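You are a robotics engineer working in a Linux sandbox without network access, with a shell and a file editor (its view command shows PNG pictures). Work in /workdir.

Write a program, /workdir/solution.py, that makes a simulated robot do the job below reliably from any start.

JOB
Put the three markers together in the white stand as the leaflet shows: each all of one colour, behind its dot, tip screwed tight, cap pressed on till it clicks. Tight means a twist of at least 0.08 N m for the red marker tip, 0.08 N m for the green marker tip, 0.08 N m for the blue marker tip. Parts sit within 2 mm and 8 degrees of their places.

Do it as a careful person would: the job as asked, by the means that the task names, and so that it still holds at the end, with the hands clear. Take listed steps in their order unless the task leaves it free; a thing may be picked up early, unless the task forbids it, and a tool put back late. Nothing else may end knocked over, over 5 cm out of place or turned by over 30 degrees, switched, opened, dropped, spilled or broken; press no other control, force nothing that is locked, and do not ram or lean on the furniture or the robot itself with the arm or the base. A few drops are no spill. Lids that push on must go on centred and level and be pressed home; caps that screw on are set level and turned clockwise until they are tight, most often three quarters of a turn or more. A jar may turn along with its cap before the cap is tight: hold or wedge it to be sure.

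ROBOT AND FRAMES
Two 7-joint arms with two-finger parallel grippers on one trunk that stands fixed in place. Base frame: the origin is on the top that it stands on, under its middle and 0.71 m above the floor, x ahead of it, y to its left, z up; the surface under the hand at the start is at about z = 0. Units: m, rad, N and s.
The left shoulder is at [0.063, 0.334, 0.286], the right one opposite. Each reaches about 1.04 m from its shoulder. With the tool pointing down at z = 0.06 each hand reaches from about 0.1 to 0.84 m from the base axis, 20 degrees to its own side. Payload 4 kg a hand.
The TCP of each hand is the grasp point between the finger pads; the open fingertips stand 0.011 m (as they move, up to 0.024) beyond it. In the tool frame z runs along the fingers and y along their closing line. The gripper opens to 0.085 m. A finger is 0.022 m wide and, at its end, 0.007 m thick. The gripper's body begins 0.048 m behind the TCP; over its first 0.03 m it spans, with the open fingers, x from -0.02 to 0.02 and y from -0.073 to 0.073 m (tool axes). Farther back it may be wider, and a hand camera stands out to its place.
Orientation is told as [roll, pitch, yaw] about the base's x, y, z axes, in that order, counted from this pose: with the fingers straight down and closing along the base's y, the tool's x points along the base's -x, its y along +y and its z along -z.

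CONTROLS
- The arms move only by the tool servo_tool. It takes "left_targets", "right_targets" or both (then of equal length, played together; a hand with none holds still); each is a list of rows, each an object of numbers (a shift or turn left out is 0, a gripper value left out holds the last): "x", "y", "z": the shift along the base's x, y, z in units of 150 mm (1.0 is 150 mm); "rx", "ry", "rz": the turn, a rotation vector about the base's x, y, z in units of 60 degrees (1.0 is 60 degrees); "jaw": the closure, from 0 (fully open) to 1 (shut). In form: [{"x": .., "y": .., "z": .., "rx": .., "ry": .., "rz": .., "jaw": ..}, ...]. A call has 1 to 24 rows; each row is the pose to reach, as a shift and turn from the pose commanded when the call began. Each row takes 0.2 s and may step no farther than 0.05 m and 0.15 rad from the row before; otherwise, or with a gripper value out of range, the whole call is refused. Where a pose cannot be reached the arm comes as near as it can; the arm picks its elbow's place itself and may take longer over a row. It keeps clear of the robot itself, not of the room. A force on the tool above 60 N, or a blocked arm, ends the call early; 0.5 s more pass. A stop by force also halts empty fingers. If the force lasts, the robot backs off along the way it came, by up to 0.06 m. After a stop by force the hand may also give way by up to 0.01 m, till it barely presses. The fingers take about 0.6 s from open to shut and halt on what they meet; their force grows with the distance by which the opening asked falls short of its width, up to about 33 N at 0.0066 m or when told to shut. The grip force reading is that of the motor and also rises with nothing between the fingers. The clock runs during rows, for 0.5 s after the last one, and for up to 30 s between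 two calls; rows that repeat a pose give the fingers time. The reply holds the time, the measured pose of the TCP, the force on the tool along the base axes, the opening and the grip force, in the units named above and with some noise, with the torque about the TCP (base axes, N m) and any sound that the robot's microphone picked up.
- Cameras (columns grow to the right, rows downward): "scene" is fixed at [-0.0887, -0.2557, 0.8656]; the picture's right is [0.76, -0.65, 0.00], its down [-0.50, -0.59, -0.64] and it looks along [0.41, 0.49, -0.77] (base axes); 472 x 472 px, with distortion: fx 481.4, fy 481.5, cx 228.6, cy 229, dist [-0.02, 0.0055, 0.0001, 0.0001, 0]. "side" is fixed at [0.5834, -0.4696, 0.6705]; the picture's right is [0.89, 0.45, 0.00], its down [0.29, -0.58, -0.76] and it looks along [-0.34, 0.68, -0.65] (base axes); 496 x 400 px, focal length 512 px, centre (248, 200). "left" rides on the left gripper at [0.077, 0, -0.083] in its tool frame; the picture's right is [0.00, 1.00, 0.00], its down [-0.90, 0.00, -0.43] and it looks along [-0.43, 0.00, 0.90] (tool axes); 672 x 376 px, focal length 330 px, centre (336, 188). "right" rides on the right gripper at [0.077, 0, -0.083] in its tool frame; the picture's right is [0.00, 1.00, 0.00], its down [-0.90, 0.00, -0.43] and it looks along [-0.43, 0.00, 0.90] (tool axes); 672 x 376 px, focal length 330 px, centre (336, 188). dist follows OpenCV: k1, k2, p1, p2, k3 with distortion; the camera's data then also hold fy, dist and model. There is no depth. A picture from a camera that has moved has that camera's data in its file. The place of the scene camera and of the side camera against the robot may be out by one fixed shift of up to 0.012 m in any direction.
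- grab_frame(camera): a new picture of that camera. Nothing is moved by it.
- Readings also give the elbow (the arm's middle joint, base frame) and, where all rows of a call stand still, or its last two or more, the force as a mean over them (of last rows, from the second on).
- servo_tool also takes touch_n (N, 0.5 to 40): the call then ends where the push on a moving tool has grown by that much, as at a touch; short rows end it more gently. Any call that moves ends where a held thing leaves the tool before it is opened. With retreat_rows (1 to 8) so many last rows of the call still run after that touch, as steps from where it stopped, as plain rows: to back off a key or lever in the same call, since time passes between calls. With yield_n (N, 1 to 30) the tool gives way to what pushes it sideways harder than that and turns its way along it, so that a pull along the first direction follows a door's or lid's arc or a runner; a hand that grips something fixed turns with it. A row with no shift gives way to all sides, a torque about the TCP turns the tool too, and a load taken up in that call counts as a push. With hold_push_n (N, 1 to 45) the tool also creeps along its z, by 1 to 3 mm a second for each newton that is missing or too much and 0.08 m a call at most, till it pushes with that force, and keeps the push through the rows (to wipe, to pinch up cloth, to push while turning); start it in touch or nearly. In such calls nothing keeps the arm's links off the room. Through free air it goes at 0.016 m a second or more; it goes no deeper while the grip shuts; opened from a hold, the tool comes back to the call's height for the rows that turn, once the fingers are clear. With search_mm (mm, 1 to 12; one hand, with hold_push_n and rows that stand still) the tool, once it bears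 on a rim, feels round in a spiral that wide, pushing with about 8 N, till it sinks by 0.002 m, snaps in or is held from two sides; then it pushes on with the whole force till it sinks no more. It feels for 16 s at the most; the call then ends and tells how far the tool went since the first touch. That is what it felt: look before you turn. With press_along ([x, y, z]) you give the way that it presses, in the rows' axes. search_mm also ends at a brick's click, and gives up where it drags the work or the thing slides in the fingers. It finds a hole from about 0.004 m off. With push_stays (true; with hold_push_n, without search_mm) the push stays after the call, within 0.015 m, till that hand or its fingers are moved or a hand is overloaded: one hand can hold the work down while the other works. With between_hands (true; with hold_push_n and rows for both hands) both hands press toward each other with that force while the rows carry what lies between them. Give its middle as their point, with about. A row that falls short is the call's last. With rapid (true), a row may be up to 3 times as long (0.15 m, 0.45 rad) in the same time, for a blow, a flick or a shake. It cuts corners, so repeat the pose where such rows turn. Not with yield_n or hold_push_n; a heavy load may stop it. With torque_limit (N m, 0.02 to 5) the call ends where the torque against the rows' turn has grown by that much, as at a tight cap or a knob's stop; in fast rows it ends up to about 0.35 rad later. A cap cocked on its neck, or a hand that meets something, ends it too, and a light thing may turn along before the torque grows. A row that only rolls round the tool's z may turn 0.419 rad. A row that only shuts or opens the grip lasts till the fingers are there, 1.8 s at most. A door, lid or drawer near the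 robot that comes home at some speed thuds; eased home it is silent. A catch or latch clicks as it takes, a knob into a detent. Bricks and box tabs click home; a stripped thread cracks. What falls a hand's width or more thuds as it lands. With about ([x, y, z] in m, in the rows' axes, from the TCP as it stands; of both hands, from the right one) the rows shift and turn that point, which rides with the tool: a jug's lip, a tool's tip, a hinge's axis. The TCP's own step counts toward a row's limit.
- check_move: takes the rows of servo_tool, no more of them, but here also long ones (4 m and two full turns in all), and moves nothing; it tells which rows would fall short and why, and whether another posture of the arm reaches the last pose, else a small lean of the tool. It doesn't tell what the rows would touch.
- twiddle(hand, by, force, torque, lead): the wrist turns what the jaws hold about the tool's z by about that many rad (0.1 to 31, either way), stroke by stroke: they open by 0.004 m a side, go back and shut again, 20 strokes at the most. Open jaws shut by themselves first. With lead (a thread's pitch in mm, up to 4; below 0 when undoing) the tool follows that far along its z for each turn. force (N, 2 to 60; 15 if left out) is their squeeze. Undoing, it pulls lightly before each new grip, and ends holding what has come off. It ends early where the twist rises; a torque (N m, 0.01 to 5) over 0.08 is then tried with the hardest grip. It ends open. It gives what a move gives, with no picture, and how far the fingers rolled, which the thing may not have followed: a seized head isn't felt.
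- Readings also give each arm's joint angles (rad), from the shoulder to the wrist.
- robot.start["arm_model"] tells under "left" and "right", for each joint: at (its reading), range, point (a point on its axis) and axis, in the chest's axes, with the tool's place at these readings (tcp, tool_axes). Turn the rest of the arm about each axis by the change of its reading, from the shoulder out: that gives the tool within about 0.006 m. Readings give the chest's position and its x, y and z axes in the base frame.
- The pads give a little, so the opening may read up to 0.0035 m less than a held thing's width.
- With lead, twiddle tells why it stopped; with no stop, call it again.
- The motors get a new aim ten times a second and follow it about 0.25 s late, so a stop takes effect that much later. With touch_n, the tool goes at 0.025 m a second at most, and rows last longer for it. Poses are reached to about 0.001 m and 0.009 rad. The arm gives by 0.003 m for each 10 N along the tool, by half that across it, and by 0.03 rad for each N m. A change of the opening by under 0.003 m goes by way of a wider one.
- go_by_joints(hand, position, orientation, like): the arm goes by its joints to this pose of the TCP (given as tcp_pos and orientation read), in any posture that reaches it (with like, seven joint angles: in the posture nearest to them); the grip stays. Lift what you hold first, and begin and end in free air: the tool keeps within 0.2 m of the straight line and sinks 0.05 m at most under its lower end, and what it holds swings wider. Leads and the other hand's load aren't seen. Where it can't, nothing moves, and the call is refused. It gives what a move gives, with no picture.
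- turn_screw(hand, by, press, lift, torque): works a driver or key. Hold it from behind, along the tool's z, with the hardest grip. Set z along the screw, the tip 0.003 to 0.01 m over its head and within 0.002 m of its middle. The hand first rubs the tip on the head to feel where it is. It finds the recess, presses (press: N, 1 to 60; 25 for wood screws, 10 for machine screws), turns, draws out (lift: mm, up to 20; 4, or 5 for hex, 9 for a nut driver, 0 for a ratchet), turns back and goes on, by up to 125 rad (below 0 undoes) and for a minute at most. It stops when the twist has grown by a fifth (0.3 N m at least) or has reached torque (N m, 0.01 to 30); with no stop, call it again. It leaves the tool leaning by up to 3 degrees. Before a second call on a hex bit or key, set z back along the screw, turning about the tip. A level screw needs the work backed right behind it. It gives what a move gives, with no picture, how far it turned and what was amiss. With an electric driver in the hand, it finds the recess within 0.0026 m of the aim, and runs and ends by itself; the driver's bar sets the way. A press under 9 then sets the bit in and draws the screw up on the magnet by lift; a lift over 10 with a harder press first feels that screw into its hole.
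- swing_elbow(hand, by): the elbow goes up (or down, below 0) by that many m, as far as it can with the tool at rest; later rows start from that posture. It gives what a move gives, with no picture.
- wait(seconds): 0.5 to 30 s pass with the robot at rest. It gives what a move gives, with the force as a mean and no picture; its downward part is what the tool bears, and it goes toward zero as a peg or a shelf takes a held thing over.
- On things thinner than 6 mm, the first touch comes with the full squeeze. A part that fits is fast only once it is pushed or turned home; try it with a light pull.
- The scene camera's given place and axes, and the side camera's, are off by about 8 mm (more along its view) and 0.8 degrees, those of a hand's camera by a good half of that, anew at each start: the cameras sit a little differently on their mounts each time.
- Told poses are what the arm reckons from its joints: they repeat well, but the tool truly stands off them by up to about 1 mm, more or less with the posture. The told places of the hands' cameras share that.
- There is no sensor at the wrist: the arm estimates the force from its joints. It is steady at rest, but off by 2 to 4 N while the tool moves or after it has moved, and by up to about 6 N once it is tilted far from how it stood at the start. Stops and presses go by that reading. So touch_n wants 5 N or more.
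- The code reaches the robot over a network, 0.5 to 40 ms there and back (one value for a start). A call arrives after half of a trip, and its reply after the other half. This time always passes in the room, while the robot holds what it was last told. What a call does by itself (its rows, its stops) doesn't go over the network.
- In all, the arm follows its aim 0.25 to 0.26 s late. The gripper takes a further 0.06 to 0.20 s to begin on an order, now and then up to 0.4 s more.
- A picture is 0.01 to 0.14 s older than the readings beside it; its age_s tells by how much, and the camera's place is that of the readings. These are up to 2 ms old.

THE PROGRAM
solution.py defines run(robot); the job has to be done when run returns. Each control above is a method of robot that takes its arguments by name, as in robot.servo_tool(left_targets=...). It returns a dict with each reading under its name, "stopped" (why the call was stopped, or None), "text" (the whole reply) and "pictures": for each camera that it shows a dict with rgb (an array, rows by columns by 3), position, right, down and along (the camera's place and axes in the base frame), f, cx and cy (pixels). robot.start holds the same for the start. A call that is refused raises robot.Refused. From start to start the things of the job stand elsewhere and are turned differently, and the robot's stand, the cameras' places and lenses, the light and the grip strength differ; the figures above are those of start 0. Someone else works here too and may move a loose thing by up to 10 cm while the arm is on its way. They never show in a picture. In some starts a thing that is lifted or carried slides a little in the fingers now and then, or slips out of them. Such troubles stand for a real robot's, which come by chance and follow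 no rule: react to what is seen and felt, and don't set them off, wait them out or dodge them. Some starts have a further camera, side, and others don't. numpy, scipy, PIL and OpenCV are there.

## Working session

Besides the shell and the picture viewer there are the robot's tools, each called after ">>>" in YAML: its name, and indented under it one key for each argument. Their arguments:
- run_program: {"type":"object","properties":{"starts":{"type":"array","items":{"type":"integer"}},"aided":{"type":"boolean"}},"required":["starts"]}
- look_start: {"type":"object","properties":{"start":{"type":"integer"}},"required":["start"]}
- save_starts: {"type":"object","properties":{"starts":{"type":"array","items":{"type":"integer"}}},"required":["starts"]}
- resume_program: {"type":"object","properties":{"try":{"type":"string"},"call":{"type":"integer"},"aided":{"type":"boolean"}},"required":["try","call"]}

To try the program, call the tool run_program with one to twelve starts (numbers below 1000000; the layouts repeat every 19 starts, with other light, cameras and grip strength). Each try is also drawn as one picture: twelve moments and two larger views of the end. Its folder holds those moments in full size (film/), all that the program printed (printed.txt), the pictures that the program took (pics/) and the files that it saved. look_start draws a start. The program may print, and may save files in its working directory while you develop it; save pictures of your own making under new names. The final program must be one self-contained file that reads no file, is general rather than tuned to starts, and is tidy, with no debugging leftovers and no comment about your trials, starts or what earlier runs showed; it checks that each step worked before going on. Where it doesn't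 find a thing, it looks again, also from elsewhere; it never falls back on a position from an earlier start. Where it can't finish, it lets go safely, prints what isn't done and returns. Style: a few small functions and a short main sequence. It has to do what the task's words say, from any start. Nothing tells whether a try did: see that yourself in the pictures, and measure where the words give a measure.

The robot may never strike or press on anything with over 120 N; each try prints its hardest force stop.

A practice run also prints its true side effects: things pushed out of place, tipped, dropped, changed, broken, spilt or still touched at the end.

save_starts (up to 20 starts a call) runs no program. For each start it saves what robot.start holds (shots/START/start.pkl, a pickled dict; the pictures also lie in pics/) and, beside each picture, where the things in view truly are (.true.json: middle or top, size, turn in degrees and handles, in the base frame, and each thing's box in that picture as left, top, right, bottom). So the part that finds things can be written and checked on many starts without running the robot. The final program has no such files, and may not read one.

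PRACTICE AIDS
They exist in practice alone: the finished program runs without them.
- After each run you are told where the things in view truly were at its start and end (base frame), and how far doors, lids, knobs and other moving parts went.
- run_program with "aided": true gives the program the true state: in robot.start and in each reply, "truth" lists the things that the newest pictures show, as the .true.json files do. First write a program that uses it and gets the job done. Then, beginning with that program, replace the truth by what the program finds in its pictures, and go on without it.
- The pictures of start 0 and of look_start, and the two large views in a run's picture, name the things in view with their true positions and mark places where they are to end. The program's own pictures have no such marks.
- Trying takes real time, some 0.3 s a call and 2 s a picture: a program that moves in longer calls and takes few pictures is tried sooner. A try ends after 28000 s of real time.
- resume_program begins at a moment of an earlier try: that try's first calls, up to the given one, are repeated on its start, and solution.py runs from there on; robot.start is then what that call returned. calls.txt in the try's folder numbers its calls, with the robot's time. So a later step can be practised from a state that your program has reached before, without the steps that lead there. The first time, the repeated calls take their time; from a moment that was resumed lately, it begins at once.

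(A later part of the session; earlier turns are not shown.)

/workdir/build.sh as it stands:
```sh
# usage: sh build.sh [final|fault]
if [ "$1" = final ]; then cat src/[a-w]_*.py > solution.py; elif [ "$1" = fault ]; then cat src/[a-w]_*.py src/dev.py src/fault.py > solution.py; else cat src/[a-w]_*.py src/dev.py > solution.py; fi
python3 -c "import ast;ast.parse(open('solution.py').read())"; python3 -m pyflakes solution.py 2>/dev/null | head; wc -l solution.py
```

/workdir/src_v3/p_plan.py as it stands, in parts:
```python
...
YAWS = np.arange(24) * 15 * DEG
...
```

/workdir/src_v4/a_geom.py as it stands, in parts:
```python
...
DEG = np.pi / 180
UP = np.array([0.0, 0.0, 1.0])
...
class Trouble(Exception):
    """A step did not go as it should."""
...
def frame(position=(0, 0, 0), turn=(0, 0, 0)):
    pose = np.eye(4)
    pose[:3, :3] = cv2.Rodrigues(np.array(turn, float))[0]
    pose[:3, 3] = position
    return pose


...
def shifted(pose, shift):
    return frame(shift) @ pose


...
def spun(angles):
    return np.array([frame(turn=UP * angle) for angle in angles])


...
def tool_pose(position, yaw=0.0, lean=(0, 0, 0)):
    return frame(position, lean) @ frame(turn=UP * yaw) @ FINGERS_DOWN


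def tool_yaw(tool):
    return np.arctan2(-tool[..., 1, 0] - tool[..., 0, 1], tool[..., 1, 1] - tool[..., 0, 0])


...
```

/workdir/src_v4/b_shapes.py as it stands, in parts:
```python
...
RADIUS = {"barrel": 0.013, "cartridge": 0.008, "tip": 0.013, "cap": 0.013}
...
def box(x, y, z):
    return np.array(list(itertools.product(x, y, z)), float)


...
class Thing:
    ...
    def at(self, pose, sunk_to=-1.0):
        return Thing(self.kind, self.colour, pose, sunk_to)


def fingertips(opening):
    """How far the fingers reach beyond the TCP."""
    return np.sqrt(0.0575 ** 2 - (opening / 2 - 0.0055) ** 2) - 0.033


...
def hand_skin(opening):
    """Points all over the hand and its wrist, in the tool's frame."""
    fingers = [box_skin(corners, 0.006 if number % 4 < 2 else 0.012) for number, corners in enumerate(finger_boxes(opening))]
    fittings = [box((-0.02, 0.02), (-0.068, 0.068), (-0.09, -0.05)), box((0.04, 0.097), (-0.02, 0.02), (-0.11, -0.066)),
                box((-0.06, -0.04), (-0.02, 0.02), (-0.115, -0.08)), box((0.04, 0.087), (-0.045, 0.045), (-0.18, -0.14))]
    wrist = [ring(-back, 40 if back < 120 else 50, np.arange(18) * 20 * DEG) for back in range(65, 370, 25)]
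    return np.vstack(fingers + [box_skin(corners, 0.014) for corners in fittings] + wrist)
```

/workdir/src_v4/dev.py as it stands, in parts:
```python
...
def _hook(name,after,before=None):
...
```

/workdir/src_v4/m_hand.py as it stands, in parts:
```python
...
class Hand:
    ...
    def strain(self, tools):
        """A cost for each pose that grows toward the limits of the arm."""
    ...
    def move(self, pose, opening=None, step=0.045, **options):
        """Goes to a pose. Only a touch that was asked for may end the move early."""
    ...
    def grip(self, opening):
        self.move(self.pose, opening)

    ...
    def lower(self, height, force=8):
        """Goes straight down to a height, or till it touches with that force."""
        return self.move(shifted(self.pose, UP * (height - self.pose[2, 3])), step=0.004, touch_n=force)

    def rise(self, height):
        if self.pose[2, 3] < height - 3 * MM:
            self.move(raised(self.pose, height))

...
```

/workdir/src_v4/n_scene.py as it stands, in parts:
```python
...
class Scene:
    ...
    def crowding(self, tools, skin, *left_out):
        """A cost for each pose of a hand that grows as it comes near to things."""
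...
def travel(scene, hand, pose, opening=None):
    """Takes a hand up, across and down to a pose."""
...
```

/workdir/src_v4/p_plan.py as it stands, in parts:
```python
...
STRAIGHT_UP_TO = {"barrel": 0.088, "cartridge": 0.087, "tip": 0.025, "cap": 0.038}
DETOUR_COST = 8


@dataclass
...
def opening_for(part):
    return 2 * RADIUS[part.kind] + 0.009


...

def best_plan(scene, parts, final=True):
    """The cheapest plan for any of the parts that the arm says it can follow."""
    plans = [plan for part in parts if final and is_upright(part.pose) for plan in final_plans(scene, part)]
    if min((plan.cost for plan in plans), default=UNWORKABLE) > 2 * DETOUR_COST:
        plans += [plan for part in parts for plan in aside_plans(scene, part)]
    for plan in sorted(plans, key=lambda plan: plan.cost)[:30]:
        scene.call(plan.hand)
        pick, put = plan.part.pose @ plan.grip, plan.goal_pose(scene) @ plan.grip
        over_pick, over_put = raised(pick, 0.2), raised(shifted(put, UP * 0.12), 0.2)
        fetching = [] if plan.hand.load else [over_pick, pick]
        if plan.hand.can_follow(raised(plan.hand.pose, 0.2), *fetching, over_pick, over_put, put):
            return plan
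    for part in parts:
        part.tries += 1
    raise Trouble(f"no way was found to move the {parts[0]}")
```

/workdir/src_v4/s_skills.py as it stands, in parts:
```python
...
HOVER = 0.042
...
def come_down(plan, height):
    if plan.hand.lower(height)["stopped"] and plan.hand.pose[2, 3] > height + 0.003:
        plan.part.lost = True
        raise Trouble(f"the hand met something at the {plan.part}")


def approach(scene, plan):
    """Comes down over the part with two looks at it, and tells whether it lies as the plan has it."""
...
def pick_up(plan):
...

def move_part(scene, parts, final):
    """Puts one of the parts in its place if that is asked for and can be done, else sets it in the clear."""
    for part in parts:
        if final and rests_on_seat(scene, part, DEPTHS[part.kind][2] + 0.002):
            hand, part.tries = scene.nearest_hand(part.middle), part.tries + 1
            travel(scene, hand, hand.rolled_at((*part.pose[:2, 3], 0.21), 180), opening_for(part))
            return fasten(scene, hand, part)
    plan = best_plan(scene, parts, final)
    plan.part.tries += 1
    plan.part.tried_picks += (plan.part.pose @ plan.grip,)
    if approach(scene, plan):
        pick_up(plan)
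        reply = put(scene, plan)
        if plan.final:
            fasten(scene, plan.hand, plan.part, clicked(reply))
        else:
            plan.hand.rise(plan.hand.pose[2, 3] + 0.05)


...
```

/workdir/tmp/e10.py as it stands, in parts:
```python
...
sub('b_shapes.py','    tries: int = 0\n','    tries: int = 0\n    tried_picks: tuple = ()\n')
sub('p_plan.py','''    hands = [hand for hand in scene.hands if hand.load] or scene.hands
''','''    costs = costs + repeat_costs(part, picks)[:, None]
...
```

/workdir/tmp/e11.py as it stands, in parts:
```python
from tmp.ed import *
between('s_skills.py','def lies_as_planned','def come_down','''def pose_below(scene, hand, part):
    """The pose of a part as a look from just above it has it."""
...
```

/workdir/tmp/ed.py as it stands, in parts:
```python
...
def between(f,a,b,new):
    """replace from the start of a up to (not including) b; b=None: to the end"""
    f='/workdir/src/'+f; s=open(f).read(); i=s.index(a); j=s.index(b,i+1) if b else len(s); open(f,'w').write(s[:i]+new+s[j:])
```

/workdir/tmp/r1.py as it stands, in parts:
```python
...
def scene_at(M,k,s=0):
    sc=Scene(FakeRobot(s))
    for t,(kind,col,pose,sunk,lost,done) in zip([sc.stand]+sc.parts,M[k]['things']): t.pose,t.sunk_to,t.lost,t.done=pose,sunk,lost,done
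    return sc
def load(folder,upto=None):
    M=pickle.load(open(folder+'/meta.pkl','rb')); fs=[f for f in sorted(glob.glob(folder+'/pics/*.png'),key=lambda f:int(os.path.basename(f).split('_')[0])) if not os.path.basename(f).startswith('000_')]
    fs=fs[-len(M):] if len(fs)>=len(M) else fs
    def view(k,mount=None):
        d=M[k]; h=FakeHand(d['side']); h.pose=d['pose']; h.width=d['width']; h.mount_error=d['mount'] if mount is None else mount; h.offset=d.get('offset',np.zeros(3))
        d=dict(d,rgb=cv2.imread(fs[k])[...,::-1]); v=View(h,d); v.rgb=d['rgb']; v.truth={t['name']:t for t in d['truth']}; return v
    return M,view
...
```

```bash
cd /workdir; cat > tmp/e2.py <<'E'
from tmp.ed import *
sub('p_plan.py','''def best_plan(scene, parts, final=True):''','''def slide_plan(scene, part):
    """A hand, its pose on top of a lying part, and the shift that takes the part to where it can be gripped."""
    radius, heading = RADIUS[part.kind], np.arctan2(part.pose[1, 2], part.pose[0, 2])
    options = []
    for yaw, way, distance in itertools.product((heading, heading + np.pi), spun(heading + YAWS[::3]), (0.04, 0.09)):
        tool, shift = tool_pose(part.middle + UP * (radius + fingertips(radius)), yaw), way[:3, 0] * distance
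        moves = np.array([frame(shift * share) for share in np.linspace(0, 1, 10)])
        cost = (scene.crowding(moves @ part.pose, part.at(np.eye(4)).points, part).mean()
                + scene.crowding(moves @ tool, hand_skin(radius), part).max()
                + scene.crowding(moves[-1:] @ shifted(tool, -UP * 1.5 * radius), hand_skin(opening_for(part)), part)[0])
        options += [(cost + hand.strain(moves @ tool).max(), hand, tool, shift) for hand in scene.hands]
    return min(options, key=lambda option: option[0])[1:]


def best_plan(scene, parts, final=True):''')
sub('p_plan.py','''DETOUR_COST = 8
''','''DETOUR_COST = 8
WEDGED_COST = 65
''')
sub('s_skills.py','''def move_part(scene, parts, final):''','''def slide_free(scene, part):
    """Slides a lying part, pressed under the fingertips, out of a gap that leaves no room for a grip."""
    hand, tool, shift = slide_plan(scene, part)
    if not scene.can_reach(hand, tool, shifted(tool, shift)):
        raise Trouble(f"the {part} is out of reach")
    travel(scene, hand, shifted(tool, UP * HOVER), RADIUS[part.kind])
    part.pose, part.lost = shifted(part.pose, shift), True
    hand.lower(tool[2, 3] - 0.008)
    hand.move(shifted(hand.pose, shift), step=0.006, hold_push_n=6)
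    hand.rise(hand.pose[2, 3] + 0.05)


def move_part(scene, parts, final):''')
sub('s_skills.py','''    if not scene.can_reach(hand, tool, shifted(tool, shift)):
        raise Trouble(f"the {part} is out of reach")
''','')
sub('s_skills.py','''    if approach(scene, plan):
        pick_up(plan)''','''    if plan.cost > WEDGED_COST and abs(plan.part.pose[2, 2]) < 0.5:
        slide_free(scene, plan.part)
    elif approach(scene, plan):
        pick_up(plan)''')
E
PYTHONPATH=. python3 tmp/e2.py; cat >> src/dev.py <<'E'
_hook('slide_plan',lambda r,sc,p:f'{r[0].side} at {r[1][:3,3]} yaw {tool_yaw(r[1])/DEG:.0f} shift {r[2]}')
E
cat > tmp/s1.py <<'E'
exec(open('tmp/r1.py').read().split("if __name__")[0])
folder=sys.argv[1]; M,view=load(folder); sc=scene_at(M,int(sys.argv[2])); sc.heights,sc.clutter=pickle.load(open(folder+'/maps.pkl','rb'))
p=next(p for p in sc.parts if str(p)==sys.argv[3]); t=time.time(); h,tool,shift=slide_plan(sc,p); print(h.side,tool[:3,3],tool_yaw(tool)/DEG,shift,time.time()-t)
E
./py tmp/s1.py runs/017_start115 39 "blue barrel"; sh build.sh
```

```text
left [ 0.242 -0.036  0.068] 94.10587440574672 [-0.09  -0.006  0.   ] 2.6745405197143555
1635 solution.py
```

```bash
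cd /workdir; cat > tmp/e3.py <<'E'
from tmp.ed import *
sub('p_plan.py','''    options = []
    for yaw, way''','''    core, options = box((-radius / 2, radius / 2), (-radius / 2, radius / 2), np.linspace(0, part.size, 12)), []
    for yaw, way''')
sub('p_plan.py','''scene.crowding(moves @ part.pose, part.at(np.eye(4)).points, part).mean()''','''2 * scene.crowding(moves @ part.pose, core, part).max()''')
E
PYTHONPATH=. python3 tmp/e3.py; ./py tmp/s1.py runs/017_start115 39 "blue barrel"; sh build.sh
```

```text
left [ 0.242 -0.036  0.068] 94.10587440574672 [ 0.006 -0.09   0.   ] 2.761861562728882
1635 solution.py
```

>>> resume_program:
  try: "017_start115"
  call: 163
  aided: true

```text
start 115: the program ran to its end; ended at 1006 s after 416 calls; force stops 0; side effects: none; picture: runs/019_start115/film.png
truly, at the start (base frame, m): marker stand middle [0.293, -0.012, 0.029], turned -93.0 degrees; red marker barrel middle [0.464, 0.228, 0.013], turned -105.0 degrees; red ink cartridge middle [0.373, 0.015, 0.049], turned -93.0 degrees; green marker barrel middle [0.516, 0.099, 0.049], turned 159.0 degrees; green ink cartridge middle [0.44, 0.011, 0.049], turned -93.0 degrees; blue marker barrel middle [0.294, 0.162, 0.049], turned -54.0 degrees; blue ink cartridge middle [0.369, -0.049, 0.049], turned -93.0 degrees; red marker tip middle [0.365, -0.113, 0.038], turned -93.0 degrees; red marker cap middle [0.221, 0.024, 0.035], turned -93.0 degrees; green marker tip middle [0.217, -0.04, 0.038], turned -93.0 degrees; green marker cap middle [0.376, 0.079, 0.035], turned -93.0 degrees; blue marker tip middle [0.237, 0.107, 0.04], turned -179.0 degrees; blue marker cap middle [0.213, -0.104, 0.035], turned -93.0 degrees; phone stand middle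 [0.452, -0.223, 0.037], turned -114.0 degrees; marker leaflet middle [0.665, 0.186, 0.133], turned -84.0 degrees; olive gel pen cap middle [0.45, 0.164, 0.004], turned 81.0 degrees
truly, at the end (base frame, m): marker stand middle [0.293, -0.012, 0.029], turned -93.0 degrees; red marker barrel middle [0.302, 0.045, 0.073], turned -92.0 degrees; red ink cartridge middle [0.302, 0.046, 0.088], turned -74.0 degrees; green marker barrel middle [0.299, -0.013, 0.073], turned -95.0 degrees; green ink cartridge middle [0.299, -0.012, 0.088], turned -80.0 degrees; blue marker barrel middle [0.295, -0.071, 0.073], turned -93.0 degrees; blue ink cartridge middle [0.295, -0.071, 0.088], turned -87.0 degrees; red marker tip middle [0.302, 0.045, 0.136], turned 123.0 degrees; red marker cap middle [0.302, 0.045, 0.149], turned -117.0 degrees; green marker tip middle [0.299, -0.013, 0.136], turned 66.0 degrees; green marker cap middle [0.299, -0.013, 0.149], turned -123.0 degrees; blue marker tip middle [0.295, -0.071, 0.136], turned 28.0 degrees; blue marker cap middle [0.295, -0.071, 0.149], turned 159.0 degrees; pen holder middle [0.477, 0.575, 0.051], turned -84.0 degrees; thick black marker middle [0.332, 0.503, 0.008], turned -97.0 degrees; grey rollerball pen middle [0.334, 0.565, 0.005], turned -92.0 degrees
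truly, parts that move: right table drawer slides from 0 (shut) to 280 (open) mm: 0 at the start, 0 to 0 on the way, 0 at the end
the left hand did not get there: out of reach
All three markers are put together.
time 1006.2 views 75 tries [1, 1, 5, 1, 1, 1, 1, 1, 1, 1, 1, 1]
```

```bash
cd /workdir; grep -A60 "best_plan.*blue barrel try 0" runs/019_start115/log.txt | cut -c1-230
```

```text
  best_plan (0.5s) blue barrel try 0 cost 84.3 left final=False pick[ 0.2404 -0.0128  0.0526] roll 163 lean 31 gz 0.025 put[0.4637 0.3355 0.0252] roll 281 lean 60 goaltilt 0
  slide_plan (1.3s) left at [ 0.2421 -0.0359  0.0672] yaw 94 shift [ 0.0066 -0.0898  0.    ]
      . mv l 337.0 [0.283, 0.2375, 0.3506] [0, 0, -170] F [1.9, 1.9, -0.9] w 0.0128 j -0.0 -0.2 -0.3 1.9 -0.1 1.4 -0.5 ez 0.7  
      . mv l 340.1 [0.2413, -0.0368, 0.35] [0, 0, 94] F [2.3, 0.8, 0.6] w 0.0128 j 0.5 0.3 -0.8 1.4 0.2 1.5 0.2 ez 0.69  
      . mv l 341.8 [0.2428, -0.0349, 0.1093] [0, 0, 94] F [1.9, 1.2, 0.5] w 0.0128 j 0.7 0.6 -0.6 1.9 0.5 0.8 -0.1 ez 0.64  
      . mv l 345.1 [0.2429, -0.0349, 0.064] [0, 0, 94] F [0.9, 2.5, 3.0] w 0.0128 j 0.7 0.7 -0.6 1.9 0.6 0.7 -0.1 ez 0.62 {'touch_n': 8} ['stopped in row 13 (left hand): TOUCH']
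      . mv l 348.8 [0.2489, -0.1258, 0.0638] [0, 0, 94] F [-1.1, 2.8, 6.5] w 0.0128 j 0.8 0.8 -0.6 1.7 0.5 0.8 -0.1 ez 0.58 {'hold_push_n': 6} 
      . mv l 349.7 [0.2499, -0.1251, 0.1115] [0, 0, 94] F [1.2, 1.8, -1.3] w 0.0128 j 0.8 0.7 -0.6 1.6 0.5 0.9 -0.1 ez 0.6  
      . mv l 351.8 [0.2496, -0.1252, 0.2684] [0, 0, 94] F [1.7, 2.0, -0.5] w 0.0128 j 0.8 0.6 -0.7 1.4 0.3 1.3 0.0 ez 0.64  
      . mv l 355.0 [0.2488, -0.1257, 0.2704] [0, 0, -7] F [1.2, 1.2, 0.3] w 0.0852 j 0.6 0.7 -1.1 1.3 0.6 1.5 1.6 ez 0.61  
      . view 28
      . mv l 359.6 [0.249, -0.1256, 0.2699] [0, 0, 112] F [1.3, 1.6, 0.1] w 0.0852 j 0.8 0.5 -0.6 1.4 0.3 1.3 -0.2 ez 0.65  
      . view 29
      . mv l 364.2 [0.2484, -0.1258, 0.2701] [0, 0, -127] F [1.7, 1.8, 0.0] w 0.0852 j 1.1 0.5 -0.1 1.4 0.1 1.3 -2.1 ez 0.66  
      . view 30
  seen_at_seat (0.1s) False blue barrel: at [ 248.7 -125.6   29.8] tilt 90.8 yaw -176 LOST | err [ 1.7 -2.6  0.8] true tilt 90 yaw -3 lk 0.35/1.0 off [-50.5  -5.7   6.5]
  notice_changes (0.1s) ['blue barrel']
  find_again (0.6s) blue barrel: at [ 246.9 -124.3   29.2] tilt 90.4 yaw -175 | err [-0.1 -1.3  0.2] true tilt 90 yaw -3
      . check left ['every row is in reach']
  best_plan (0.4s) blue barrel try 2 cost 17.3 left final=False pick[ 0.2496 -0.1576  0.0446] roll 167 lean 30 gz 0.082 put[ 0.5315 -0.1272  0.082 ] roll 204 lean 60 goaltilt 0
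      . mv l 370.8 [0.2498, -0.1542, 0.2721] [-8, -25, 112] F [2.6, 0.9, -1.2] w 0.0348 j 1.3 0.9 0.3 0.6 -0.1 2.1 0.1 ez 0.53  ['left hand out of reach, approached as far as the arm can: row 17 (row 17: joint 6 at its end (1 is a
  !! approach the left hand did not get there: out of reach
      . mv l 372.6 [0.2499, -0.1542, 0.2718] [-8, -25, 112] F [4.1, 0.8, -1.0] w 0.0348 j 1.3 0.9 0.3 0.6 -0.1 2.1 0.1 ez 0.53  
  recover (0.0s) ok
      . check left ['every row is in reach']
  best_plan (0.5s) blue barrel try 3 cost 26.1 left final=False pick[ 0.2496 -0.1576  0.0446] roll 167 lean 30 gz 0.082 put[ 0.5372 -0.3665  0.082 ] roll 174 lean 60 goaltilt 0
      . mv l 373.8 [0.2498, -0.1542, 0.2717] [-7, -25, 110] F [2.3, 0.5, 0.0] w 0.0348 j 1.3 0.9 0.3 0.6 -0.1 2.0 0.1 ez 0.54  ['left hand out of reach, approached as far as the arm can: row 1 (row 1: joint 6 at its end (1 is at t
      . mv l 375.9 [0.2496, -0.1578, 0.1253] [0, -30, 94] F [1.8, 1.1, -0.1] w 0.0348 j 1.3 1.1 0.2 0.8 -0.0 1.8 0.3 ez 0.48  
      . view 31
  pose_below (0.0s) blue barrel: at [ 246.6 -124.3   29.6] tilt 89.4 yaw -176 | err [-0.4 -1.3  0.6] true tilt 90 yaw -3 lk 0.92
      . mv l 379.5 [0.2493, -0.157, 0.0864] [0, -30, 94] F [2.4, -0.2, -0.1] w 0.0348 j 1.3 1.1 0.2 0.8 -0.0 1.7 0.3 ez 0.46 {'touch_n': 8} 
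      . view 32
  pose_below (0.1s) blue barrel: at [ 246.7 -125.1   29.8] tilt 89.4 yaw -176 | err [-0.3 -2.1  0.8] true tilt 90 yaw -3 lk 0.92
      . mv l 382.1 [0.2493, -0.1575, 0.0865] [1, -30, 94] F [3.5, -0.1, -0.1] w 0.0348 j 1.3 1.1 0.2 0.8 -0.0 1.7 0.3 ez 0.47  
      . mv l 384.8 [0.2492, -0.1568, 0.0455] [1, -30, 94] F [1.7, 0.6, 1.2] w 0.0348 j 1.3 1.2 0.2 0.8 -0.0 1.6 0.3 ez 0.45 {'touch_n': 8} 
      . mv l 385.7 [0.2492, -0.1569, 0.0454] [1, -30, 94] F [1.4, 0.6, 1.0] w 0.026 j 1.3 1.2 0.2 0.8 -0.0 1.6 0.3 ez 0.45  
      . mv l 386.8 [0.2489, -0.1568, 0.0759] [1, -30, 94] F [1.3, 2.0, -1.7] w 0.026 j 1.3 1.1 0.2 0.8 -0.0 1.7 0.3 ez 0.47  
      . mv l 388.0 [0.2487, -0.1569, 0.202] [1, -30, 94] F [1.6, 0.5, -0.8] w 0.026 j 1.3 1.0 0.2 0.7 -0.0 2.0 0.3 ez 0.51  
      . mv l 390.9 [0.5381, -0.3662, 0.202] [0, 60, 121] F [-0.5, 3.7, -1.5] w 0.026 j 0.8 0.9 -0.2 1.3 -0.2 -0.1 0.4 ez 0.54  
      . mv l 391.6 [0.5373, -0.3672, 0.1687] [0, 60, 120] F [-0.3, 3.1, -1.7] w 0.026 j 0.8 1.0 -0.3 1.3 -0.1 -0.2 0.4 ez 0.52  
      . view 33
  see_load (0.0s) True blue barrel: at [ 543.8 -380.4  133.6] tilt 0.2 yaw -149 | err [-1.2  0.6  0.6] true tilt 1 yaw -150 lk 0.80/1.0 in tool [-63.5   0.7  54.5] axis [ 0.866 -0.002 -0.501]
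      . mv l 393.7 [0.5379, -0.3668, 0.104] [0, 60, 118] F [0.6, 3.3, 1.4] w 0.026 j 0.7 1.1 -0.4 1.3 -0.1 -0.3 0.4 ez 0.48  
      . mv l 395.4 [0.5383, -0.3666, 0.0819] [0, 60, 118] F [0.1, 2.9, 1.6] w 0.026 j 0.7 1.1 -0.4 1.3 -0.0 -0.3 0.4 ez 0.46 {'touch_n': 8} 
      . mv l 396.4 [0.5382, -0.3664, 0.0797] [0, 60, 118] F [0.1, 3.4, 0.5] w 0.0348 j 0.7 1.1 -0.4 1.3 -0.0 -0.3 0.4 ez 0.46  
  put (0.1s) blue barrel released
      . mv l 397.4 [0.538, -0.3661, 0.13] [0, 60, 118] F [0.0, 3.4, -0.5] w 0.0348 j 0.7 1.1 -0.3 1.3 -0.1 -0.3 0.4 ez 0.5  
      . mv l 398.5 [0.5378, -0.3667, 0.2106] [0, 60, 118] F [-0.1, 3.6, -0.9] w 0.0348 j 0.8 0.9 -0.3 1.3 -0.1 -0.1 0.4 ez 0.55  
      . mv l 401.4 [0.3017, 0.0447, 0.2097] [0, 0, 130] F [1.8, 0.9, 0.8] w 0.0348 j 1.0 0.3 0.1 1.9 -0.0 1.0 0.0 ez 0.69  
      . mv l 402.3 [0.3017, 0.0449, 0.2594] [0, 0, 130] F [1.6, 1.2, -0.8] w 0.0348 j 1.0 0.2 0.1 1.8 -0.0 1.1 0.0 ez 0.7  
      . check left ['every row is in reach']
  best_plan (0.1s) green barrel try 0 cost 1.7 left final=True pick[0.5159 0.0984 0.0841] roll 171 lean 0 gz 0.085 put[ 0.2988 -0.0135  0.109 ] roll 307 lean 0 goaltilt 0
      . mv l 404.0 [0.5168, 0.0985, 0.2585] [0, 0, 144] F [-0.1, 1.0, 0.2] w 0.0348 j 0.6 0.5 0.3 1.3 -0.1 1.3 0.3 ez 0.65  
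      . mv l 405.1 [0.5152, 0.0983, 0.1646] [0, 0, 143] F [2.5, 0.4, -0.7] w 0.0348 j 0.6 0.6 0.2 1.5 -0.2 1.1 0.3 ez 0.63  
      . view 34
  pose_below (0.1s) green barrel: at [515.6  98.3  48. ] tilt 0.0 yaw -109 | err [-0.4 -0.7 -1. ] true tilt 0 yaw -111 lk 0.83
      . mv l 408.9 [0.5151, 0.0975, 0.1262] [0, 0, 143] F [0.2, 0.9, 0.5] w 0.0348 j 0.6 0.7 0.2 1.5 -0.2 1.0 0.3 ez 0.62 {'touch_n': 8} 
      . view 35
  pose_below (0.1s) green barrel: at [515.8  98.1  48.4] tilt 0.0 yaw -111 | err [-0.2 -0.9 -0.6] true tilt 0 yaw -111 lk 0.87
      . mv l 410.8 [0.5154, 0.0985, 0.1253] [0, 0, 146] F [-0.3, -0.2, -0.5] w 0.0348 j 0.6 0.7 0.2 1.5 -0.2 1.0 0.3 ez 0.62  
      . mv l 413.5 [0.5153, 0.0987, 0.0842] [0, 0, 146] F [1.2, 1.4, 0.4] w 0.0348 j 0.6 0.7 0.2 1.6 -0.2 0.9 0.3 ez 0.6 {'touch_n': 8} 
```

```bash
cd /workdir; cat > tmp/e4.py <<'E'
from tmp.ed import *
between('p_plan.py','def slide_plan','def best_plan','''def slide_plan(scene, part):
    """A hand, its pose on top of a lying part, and a shift that takes the part to more room; or None."""
    radius, heading = RADIUS[part.kind], np.arctan2(part.pose[1, 2], part.pose[0, 2])
    core, options = box((-radius / 2, radius / 2), (-radius / 2, radius / 2), np.linspace(0, part.size, 12)), []
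    for yaw, way, distance in itertools.product((heading, heading + np.pi), spun(heading + YAWS[::3]), (0.04, 0.09)):
        tool, shift = tool_pose(part.middle + UP * (radius + fingertips(radius)), yaw), way[:3, 0] * distance
        moves = np.array([frame(shift * share) for share in np.linspace(0, 1, 10)])
        cost = (2 * scene.crowding(moves @ part.pose, core, part).max()
                + scene.crowding(moves @ tool, hand_skin(radius), part).max()
                + scene.crowding(moves[-1:] @ shifted(tool, -UP * 1.5 * radius), hand_skin(opening_for(part)), part)[0])
        options += [(cost + hand.strain(moves @ tool).max(), hand, tool, shift) for hand in scene.hands]
    cost, *slide = min(options, key=lambda option: option[0])
    print(cost)
    return slide if cost < 2 * WEDGED_COST else None


''')
between('s_skills.py','def slide_free','def move_part','''def slide_free(scene, part, hand, tool, shift):
    """Slides a lying part, pressed under the fingertips, out of a gap that leaves no room for a grip."""
    travel(scene, hand, shifted(tool, UP * HOVER), RADIUS[part.kind])
    part.pose, part.lost = shifted(part.pose, shift), True
    come_down(hand, part, tool[2, 3] + 0.004)
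    hand.move(shifted(hand.pose, shift), step=0.006, hold_push_n=6)
    hand.rise(hand.pose[2, 3] + 0.05)


''')
sub('s_skills.py','''    come_down(hand, part, tool[2, 3] + 0.004)
''','''    hand.lower(tool[2, 3] - 0.008)
    if abs(hand.pose[2, 3] - tool[2, 3] + 0.001) > 0.005:
        raise Trouble(f"the fingertips did not land on the {part}")
''')
sub('s_skills.py','''    if plan.cost > WEDGED_COST and abs(plan.part.pose[2, 2]) < 0.5:
        slide_free(scene, plan.part)
''','''    if plan.cost > WEDGED_COST and abs(plan.part.pose[2, 2]) < 0.5 and (slide := slide_plan(scene, plan.part)):
        slide_free(scene, plan.part, *slide)
''')
sub('dev.py',"lambda r,sc,p:f'{r[0].side} at","lambda r,sc,p:r and f'{r[0].side} at")
E
PYTHONPATH=. python3 tmp/e4.py; ./py tmp/s1.py runs/017_start115 39 "blue barrel"; grep -n "view\|best_plan.*blue cartridge try 2" runs/016_start111/log.txt | grep -B1 -A1 best_plan
```

```text
122.32199999999999
left [ 0.242 -0.036  0.068] 94.10587440574672 [ 0.006 -0.09   0.   ] 1.4791309833526611
211:      . view 47
218:  best_plan (0.5s) blue cartridge try 2 cost 161.4 right final=False pick[0.0864 0.0197 0.0359] roll 164 lean 41 gz 0.097 put[0.4329 0.3428 0.0966] roll 178 lean 45 goaltilt 0
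221:      . view 48
```

```bash
cd /workdir; cat > tmp/s2.py <<'E'
exec(open('tmp/r1.py').read().split("if __name__")[0])
folder=sys.argv[1]; M,view=load(folder); scene=scene_at(M,int(sys.argv[2])); scene.heights,scene.clutter=pickle.load(open(folder+'/maps.pkl','rb'))
part=next(p for p in scene.parts if str(p)==sys.argv[3])
radius, heading = RADIUS[part.kind], np.arctan2(part.pose[1, 2], part.pose[0, 2])
core = box((-radius / 2, radius / 2), (-radius / 2, radius / 2), np.linspace(0, part.size, 12)); R=[]
for yaw, way, distance in itertools.product((heading, heading + np.pi), spun(heading + YAWS[::3]), (0.04, 0.09)):
    tool, shift = tool_pose(part.middle + UP * (radius + fingertips(radius)), yaw), way[:3, 0] * distance
    moves = np.array([frame(shift * share) for share in np.linspace(0, 1, 10)])
    c=(scene.crowding(moves @ part.pose, core, part).max(), scene.crowding(moves @ tool, hand_skin(radius), part).max(), scene.crowding(moves[-1:] @ shifted(tool, -UP * 1.5 * radius), hand_skin(opening_for(part)), part)[0], min(h.strain(moves @ tool).max() for h in scene.hands))
    R.append((sum(c)+c[0],round(yaw/DEG),shift.round(3),np.round(c,1)))
for r in sorted(R,key=lambda r:r[0])[:6]: print(*r)
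E
./py tmp/s2.py runs/017_start115 39 "blue barrel"; ./py tmp/s2.py runs/016_start111 48 "blue cartridge"
```

```text
122.32199999999999 94 [ 0.006 -0.09   0.   ] [ 4.9 56.8 55.6  0. ]
124.62372916171911 -86 [ 0.006 -0.09   0.   ] [ 4.9 56.8 55.6  2.3]
149.594 94 [ 0.003 -0.04   0.   ] [ 4.9 57.  82.8  0. ]
150.60999790302017 -86 [ 0.003 -0.04   0.   ] [ 4.9 57.  82.8  1. ]
190.38459902446755 94 [-0.03   0.026  0.   ] [63.  62.2  2.1  0. ]
190.6604849443402 -86 [-0.03   0.026  0.   ] [63.  62.2  2.1  0.3]
599.2856385001455 240 [ 0.078 -0.045  0.   ] [ 79.1 434.    5.    2. ]
610.0391474147101 60 [ 0.078 -0.045  0.   ] [ 79.1 446.6   5.    0.2]
648.3333866371449 240 [0.087 0.024 0.   ] [ 79.1 434.   54.7   1.4]
658.8596385001456 240 [ 0.024 -0.087  0.   ] [ 79.1 434.   64.6   2. ]
664.3171474147101 60 [ 0.024 -0.087  0.   ] [ 79.1 446.6  59.3   0.2]
665.2126577270396 60 [0.087 0.024 0.   ] [ 79.1 446.6  60.    0.4]
```

```bash
cd /workdir; cat > tmp/e5.py <<'E'
from tmp.ed import *
sub('p_plan.py','''    print(cost)
    return slide if cost < 2 * WEDGED_COST else None''','''    return slide if cost < 3 * WEDGED_COST else None''')
E
PYTHONPATH=. python3 tmp/e5.py; sh build.sh final; awk 'length>120' solution.py | wc -l;  awk 'length>130' solution.py | wc -l; grep -c "^def \|^    def " solution.py; grep -v "^      \." runs/017_start104/log.txt | grep -n "FAULT\|!!\|final=False\|find_again" | cut -c1-200; grep -i "pushed" runs/017_start104/*.txt | head
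```

```text
1548 solution.py
21
2
154
15:  best_plan (0.6s) blue barrel try 0 cost 16.8 left final=False pick[0.4443 0.2112 0.0345] roll 254 lean 45 gz 0.027 put[0.4994 0.3016 0.0273] roll 274 lean 45 goaltilt 0
29:  ** FAULT drop blue barrel at [0.422  0.1998 0.1997]
30:  !! put made-up slip
34:  find_again (0.6s) blue barrel: at [268.8 132.5  21.8] tilt 79.2 yaw 56 | err [-1.2 -0.5 -0.2] true tilt 78 yaw 46
35:  best_plan (0.6s) blue barrel try 3 cost 15.7 left final=False pick[0.2732 0.1371 0.0278] roll 300 lean 34 gz 0.044 put[0.4461 0.3585 0.0436] roll 197 lean 45 goaltilt 0
58:  ** FAULT belief blue cartridge: at [438.2 -63.3  48.9] tilt 0.4 yaw -25 | err [ 58.2 -10.3  -0.1] true tilt 0 yaw 0
59:  !! pose_below the blue cartridge does not show where it was
60:  !! approach the blue cartridge does not show where it was
64:  find_again (2.7s) blue cartridge: at [379.  -52.5  50.2] tilt 0.4 yaw -1 | err [-1.   0.5  1.2] true tilt 0 yaw 0
80:  ** FAULT drop blue cartridge at [ 0.3262 -0.009   0.2863]
81:  !! put made-up slip
85:  find_again (0.6s) blue cartridge: at [308.1 121.5  20.3] tilt 72.5 yaw -89 | err [-0.9  0.5  0.3] true tilt 107 yaw -86
86:  best_plan (0.7s) blue cartridge try 4 cost 26.7 right final=False pick[0.3108 0.1408 0.0334] roll 207 lean 27 gz 0.029 put[0.4916 0.145  0.0294] roll 294 lean 45 goaltilt 0
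87:  ** FAULT belief blue cartridge: at [307.4 173.4  20.3] tilt 72.5 yaw -105 | err [-1.6 52.4  0.3] true tilt 107 yaw -86
88:  !! pose_below the blue cartridge does not show where it was
89:  !! approach the blue cartridge does not show where it was
93:  find_again (0.5s) blue cartridge: at [308.1 121.9  20.5] tilt 107.2 yaw -105 | err [-0.9  0.9  0.5] true tilt 107 yaw -86
94:  best_plan (0.6s) blue cartridge try 6 cost 18.7 left final=False pick[0.311  0.1425 0.0268] roll 76 lean 47 gz 0.062 put[0.4111 0.3795 0.062 ] roll 141 lean 60 goaltilt 0
102:  ** FAULT drop blue cartridge at [0.3798 0.3086 0.2861]
103:  !! put made-up slip
107:  find_again (0.6s) blue cartridge: at [332.6 240.2  19.1] tilt 90.6 yaw -30 | err [-0.4  0.2  0.1] true tilt 90 yaw -147
108:  best_plan (0.5s) blue cartridge try 9 cost 24.6 right final=False pick[0.3262 0.236  0.0374] roll 134 lean 46 gz 0.051 put[0.3891 0.1542 0.0514] roll 253 lean 45 goaltilt 0
```

```bash
cd /workdir; awk 'length>120 {print FILENAME":"FNR": "$0}' src/[a-w]_*.py; python3 - <<'E'
import ast,re
src=open('/workdir/solution.py').read(); t=ast.parse(src)
names=[n.name for n in ast.walk(t) if isinstance(n,(ast.FunctionDef,ast.ClassDef))]+[x.id for n in t.body if isinstance(n,ast.Assign) for tt in n.targets for x in ast.walk(tt) if isinstance(x,ast.Name)]
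print('unused',[n for n in names if len(re.findall(r'\b'+n+r'\b',src))<2])
print('long',[(n.name,n.end_lineno-n.lineno+1) for n in ast.walk(t) if isinstance(n,ast.FunctionDef) and n.end_lineno-n.lineno>19])
E
```

```text
src/b_shapes.py:113:     fingers = [box_skin(corners, 0.006 if number % 4 < 2 else 0.012) for number, corners in enumerate(finger_boxes(opening))]
src/b_shapes.py:115:                 box((-0.06, -0.04), (-0.02, 0.02), (-0.115, -0.08)), box((0.04, 0.087), (-0.045, 0.045), (-0.18, -0.14))]
src/c_view.py:83:         if 0.6 < area / (expected + 1) < 1.7 and looked_up(view.masks[WHITE], view.pixels(place + rim)).mean() > 0.6 * FULL:
src/c_view.py:113:         errors = [at[:, :2] / at[:, 2:] * view.focal + view.centre - pixels for at, (view, pixels) in zip(seen, sightings)]
src/d_fit.py:59:     mask = sum((edges[:, 7:] == paint) / FULL * sampled(view.masks[PAINTS[paint]], lines) for paint in set(map(int, edges[:, 7])))
src/d_fit.py:113:             area_hits += [view.masks[PAINTS[piece[1]]][picture == number + 1] / FULL for number, piece in enumerate(own)]
src/d_fit.py:115:     return (edge_hits.mean() * area_hits.mean() if len(edge_hits) else 0.0), min(1, len(edge_hits) / min(60, 12 * len(views)))
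src/e_search.py:15:     """The pose of a part that is tilted by so many degrees, with its middle over a spot and its lowest point as high."""
src/e_search.py:21:     """The part in each usual way that it can rest at the origin on a surface or in a recess, and in odd ways if asked."""
src/e_search.py:33:     profile = np.array([(point[2], length(point[:2])) for paint, points, _ in SHAPES[part.kind] if paint == OWN for point in points])
src/f_map.py:24:             pictures.append(cv2.warpPerspective(np.uint8(np.sqrt(view.rgb * view.gains / 2).clip(0, 1) * 255), warp, size))
src/f_map.py:30:         self.shift = np.where((shift > 8) & (valid[0] & looked_up(valid[1], np.dstack([u - shift, v])) > 0), shift, np.nan)
src/f_map.py:59:         busy = cv2.dilate(np.maximum(ramp(contrast, 0.08, 0.2), ramp(view.masks[WHITE] / FULL, 0.9, 0.6)), np.ones((3, 3)))
src/o_look.py:6: STATIONS = ((0.38, 0.25, 0.33, 0), (0.2, 0.25, 0.33, 0), (0.2, 0.06, 0.33, 0), (0.38, 0.06, 0.33, 0), (0.42, 0.12, 0.38, 40))
src/p_plan.py:52:     crowding[worth] = scene.crowding(puts[worth], hand_skin(opening_for(part)), part, *scene.marker(part.colour) * final)
src/p_plan.py:56:             plans += [Plan(total[grip, goal], hand, part, spins[grip] @ grips[grip], goals[goal] @ inverse(spins[grip]), final)
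src/p_plan.py:76:     grips = np.array([frame(UP * height, (0, pitch, 0)) @ FINGERS_DOWN @ frame(-UP * back) for pitch, height, back in ways])
src/p_plan.py:108:     costs = np.min([hand.strain(picks) for hand in scene.hands], axis=0) + scene.crowding(picks, hand_skin(opening_for(part)), part)
src/p_plan.py:119:     costs = 3 * length(spots - part.middle * (1, 1, 0)) + 0.06 / (rooms + MM) + UNWORKABLE * (rooms < 0.025) + DETOUR_COST
src/p_plan.py:124:     later = DETOUR_COST + 2 * part.tries + standing_up_costs(scene, part, lying) + UNWORKABLE * (rooms < part.size / 2 + 0.012)
src/s_skills.py:70:         fit(views, [trial], (1, 0.7, 3, 0.5, 5, 10 if part.kind == "barrel" else 0.1), others, (14, 8, 5, 3, 2, 2), axes, pads)
unused ['run', '__str__']
long [('fit', 29), ('guesses', 30), ('side_grips', 28), ('put', 24)]
```

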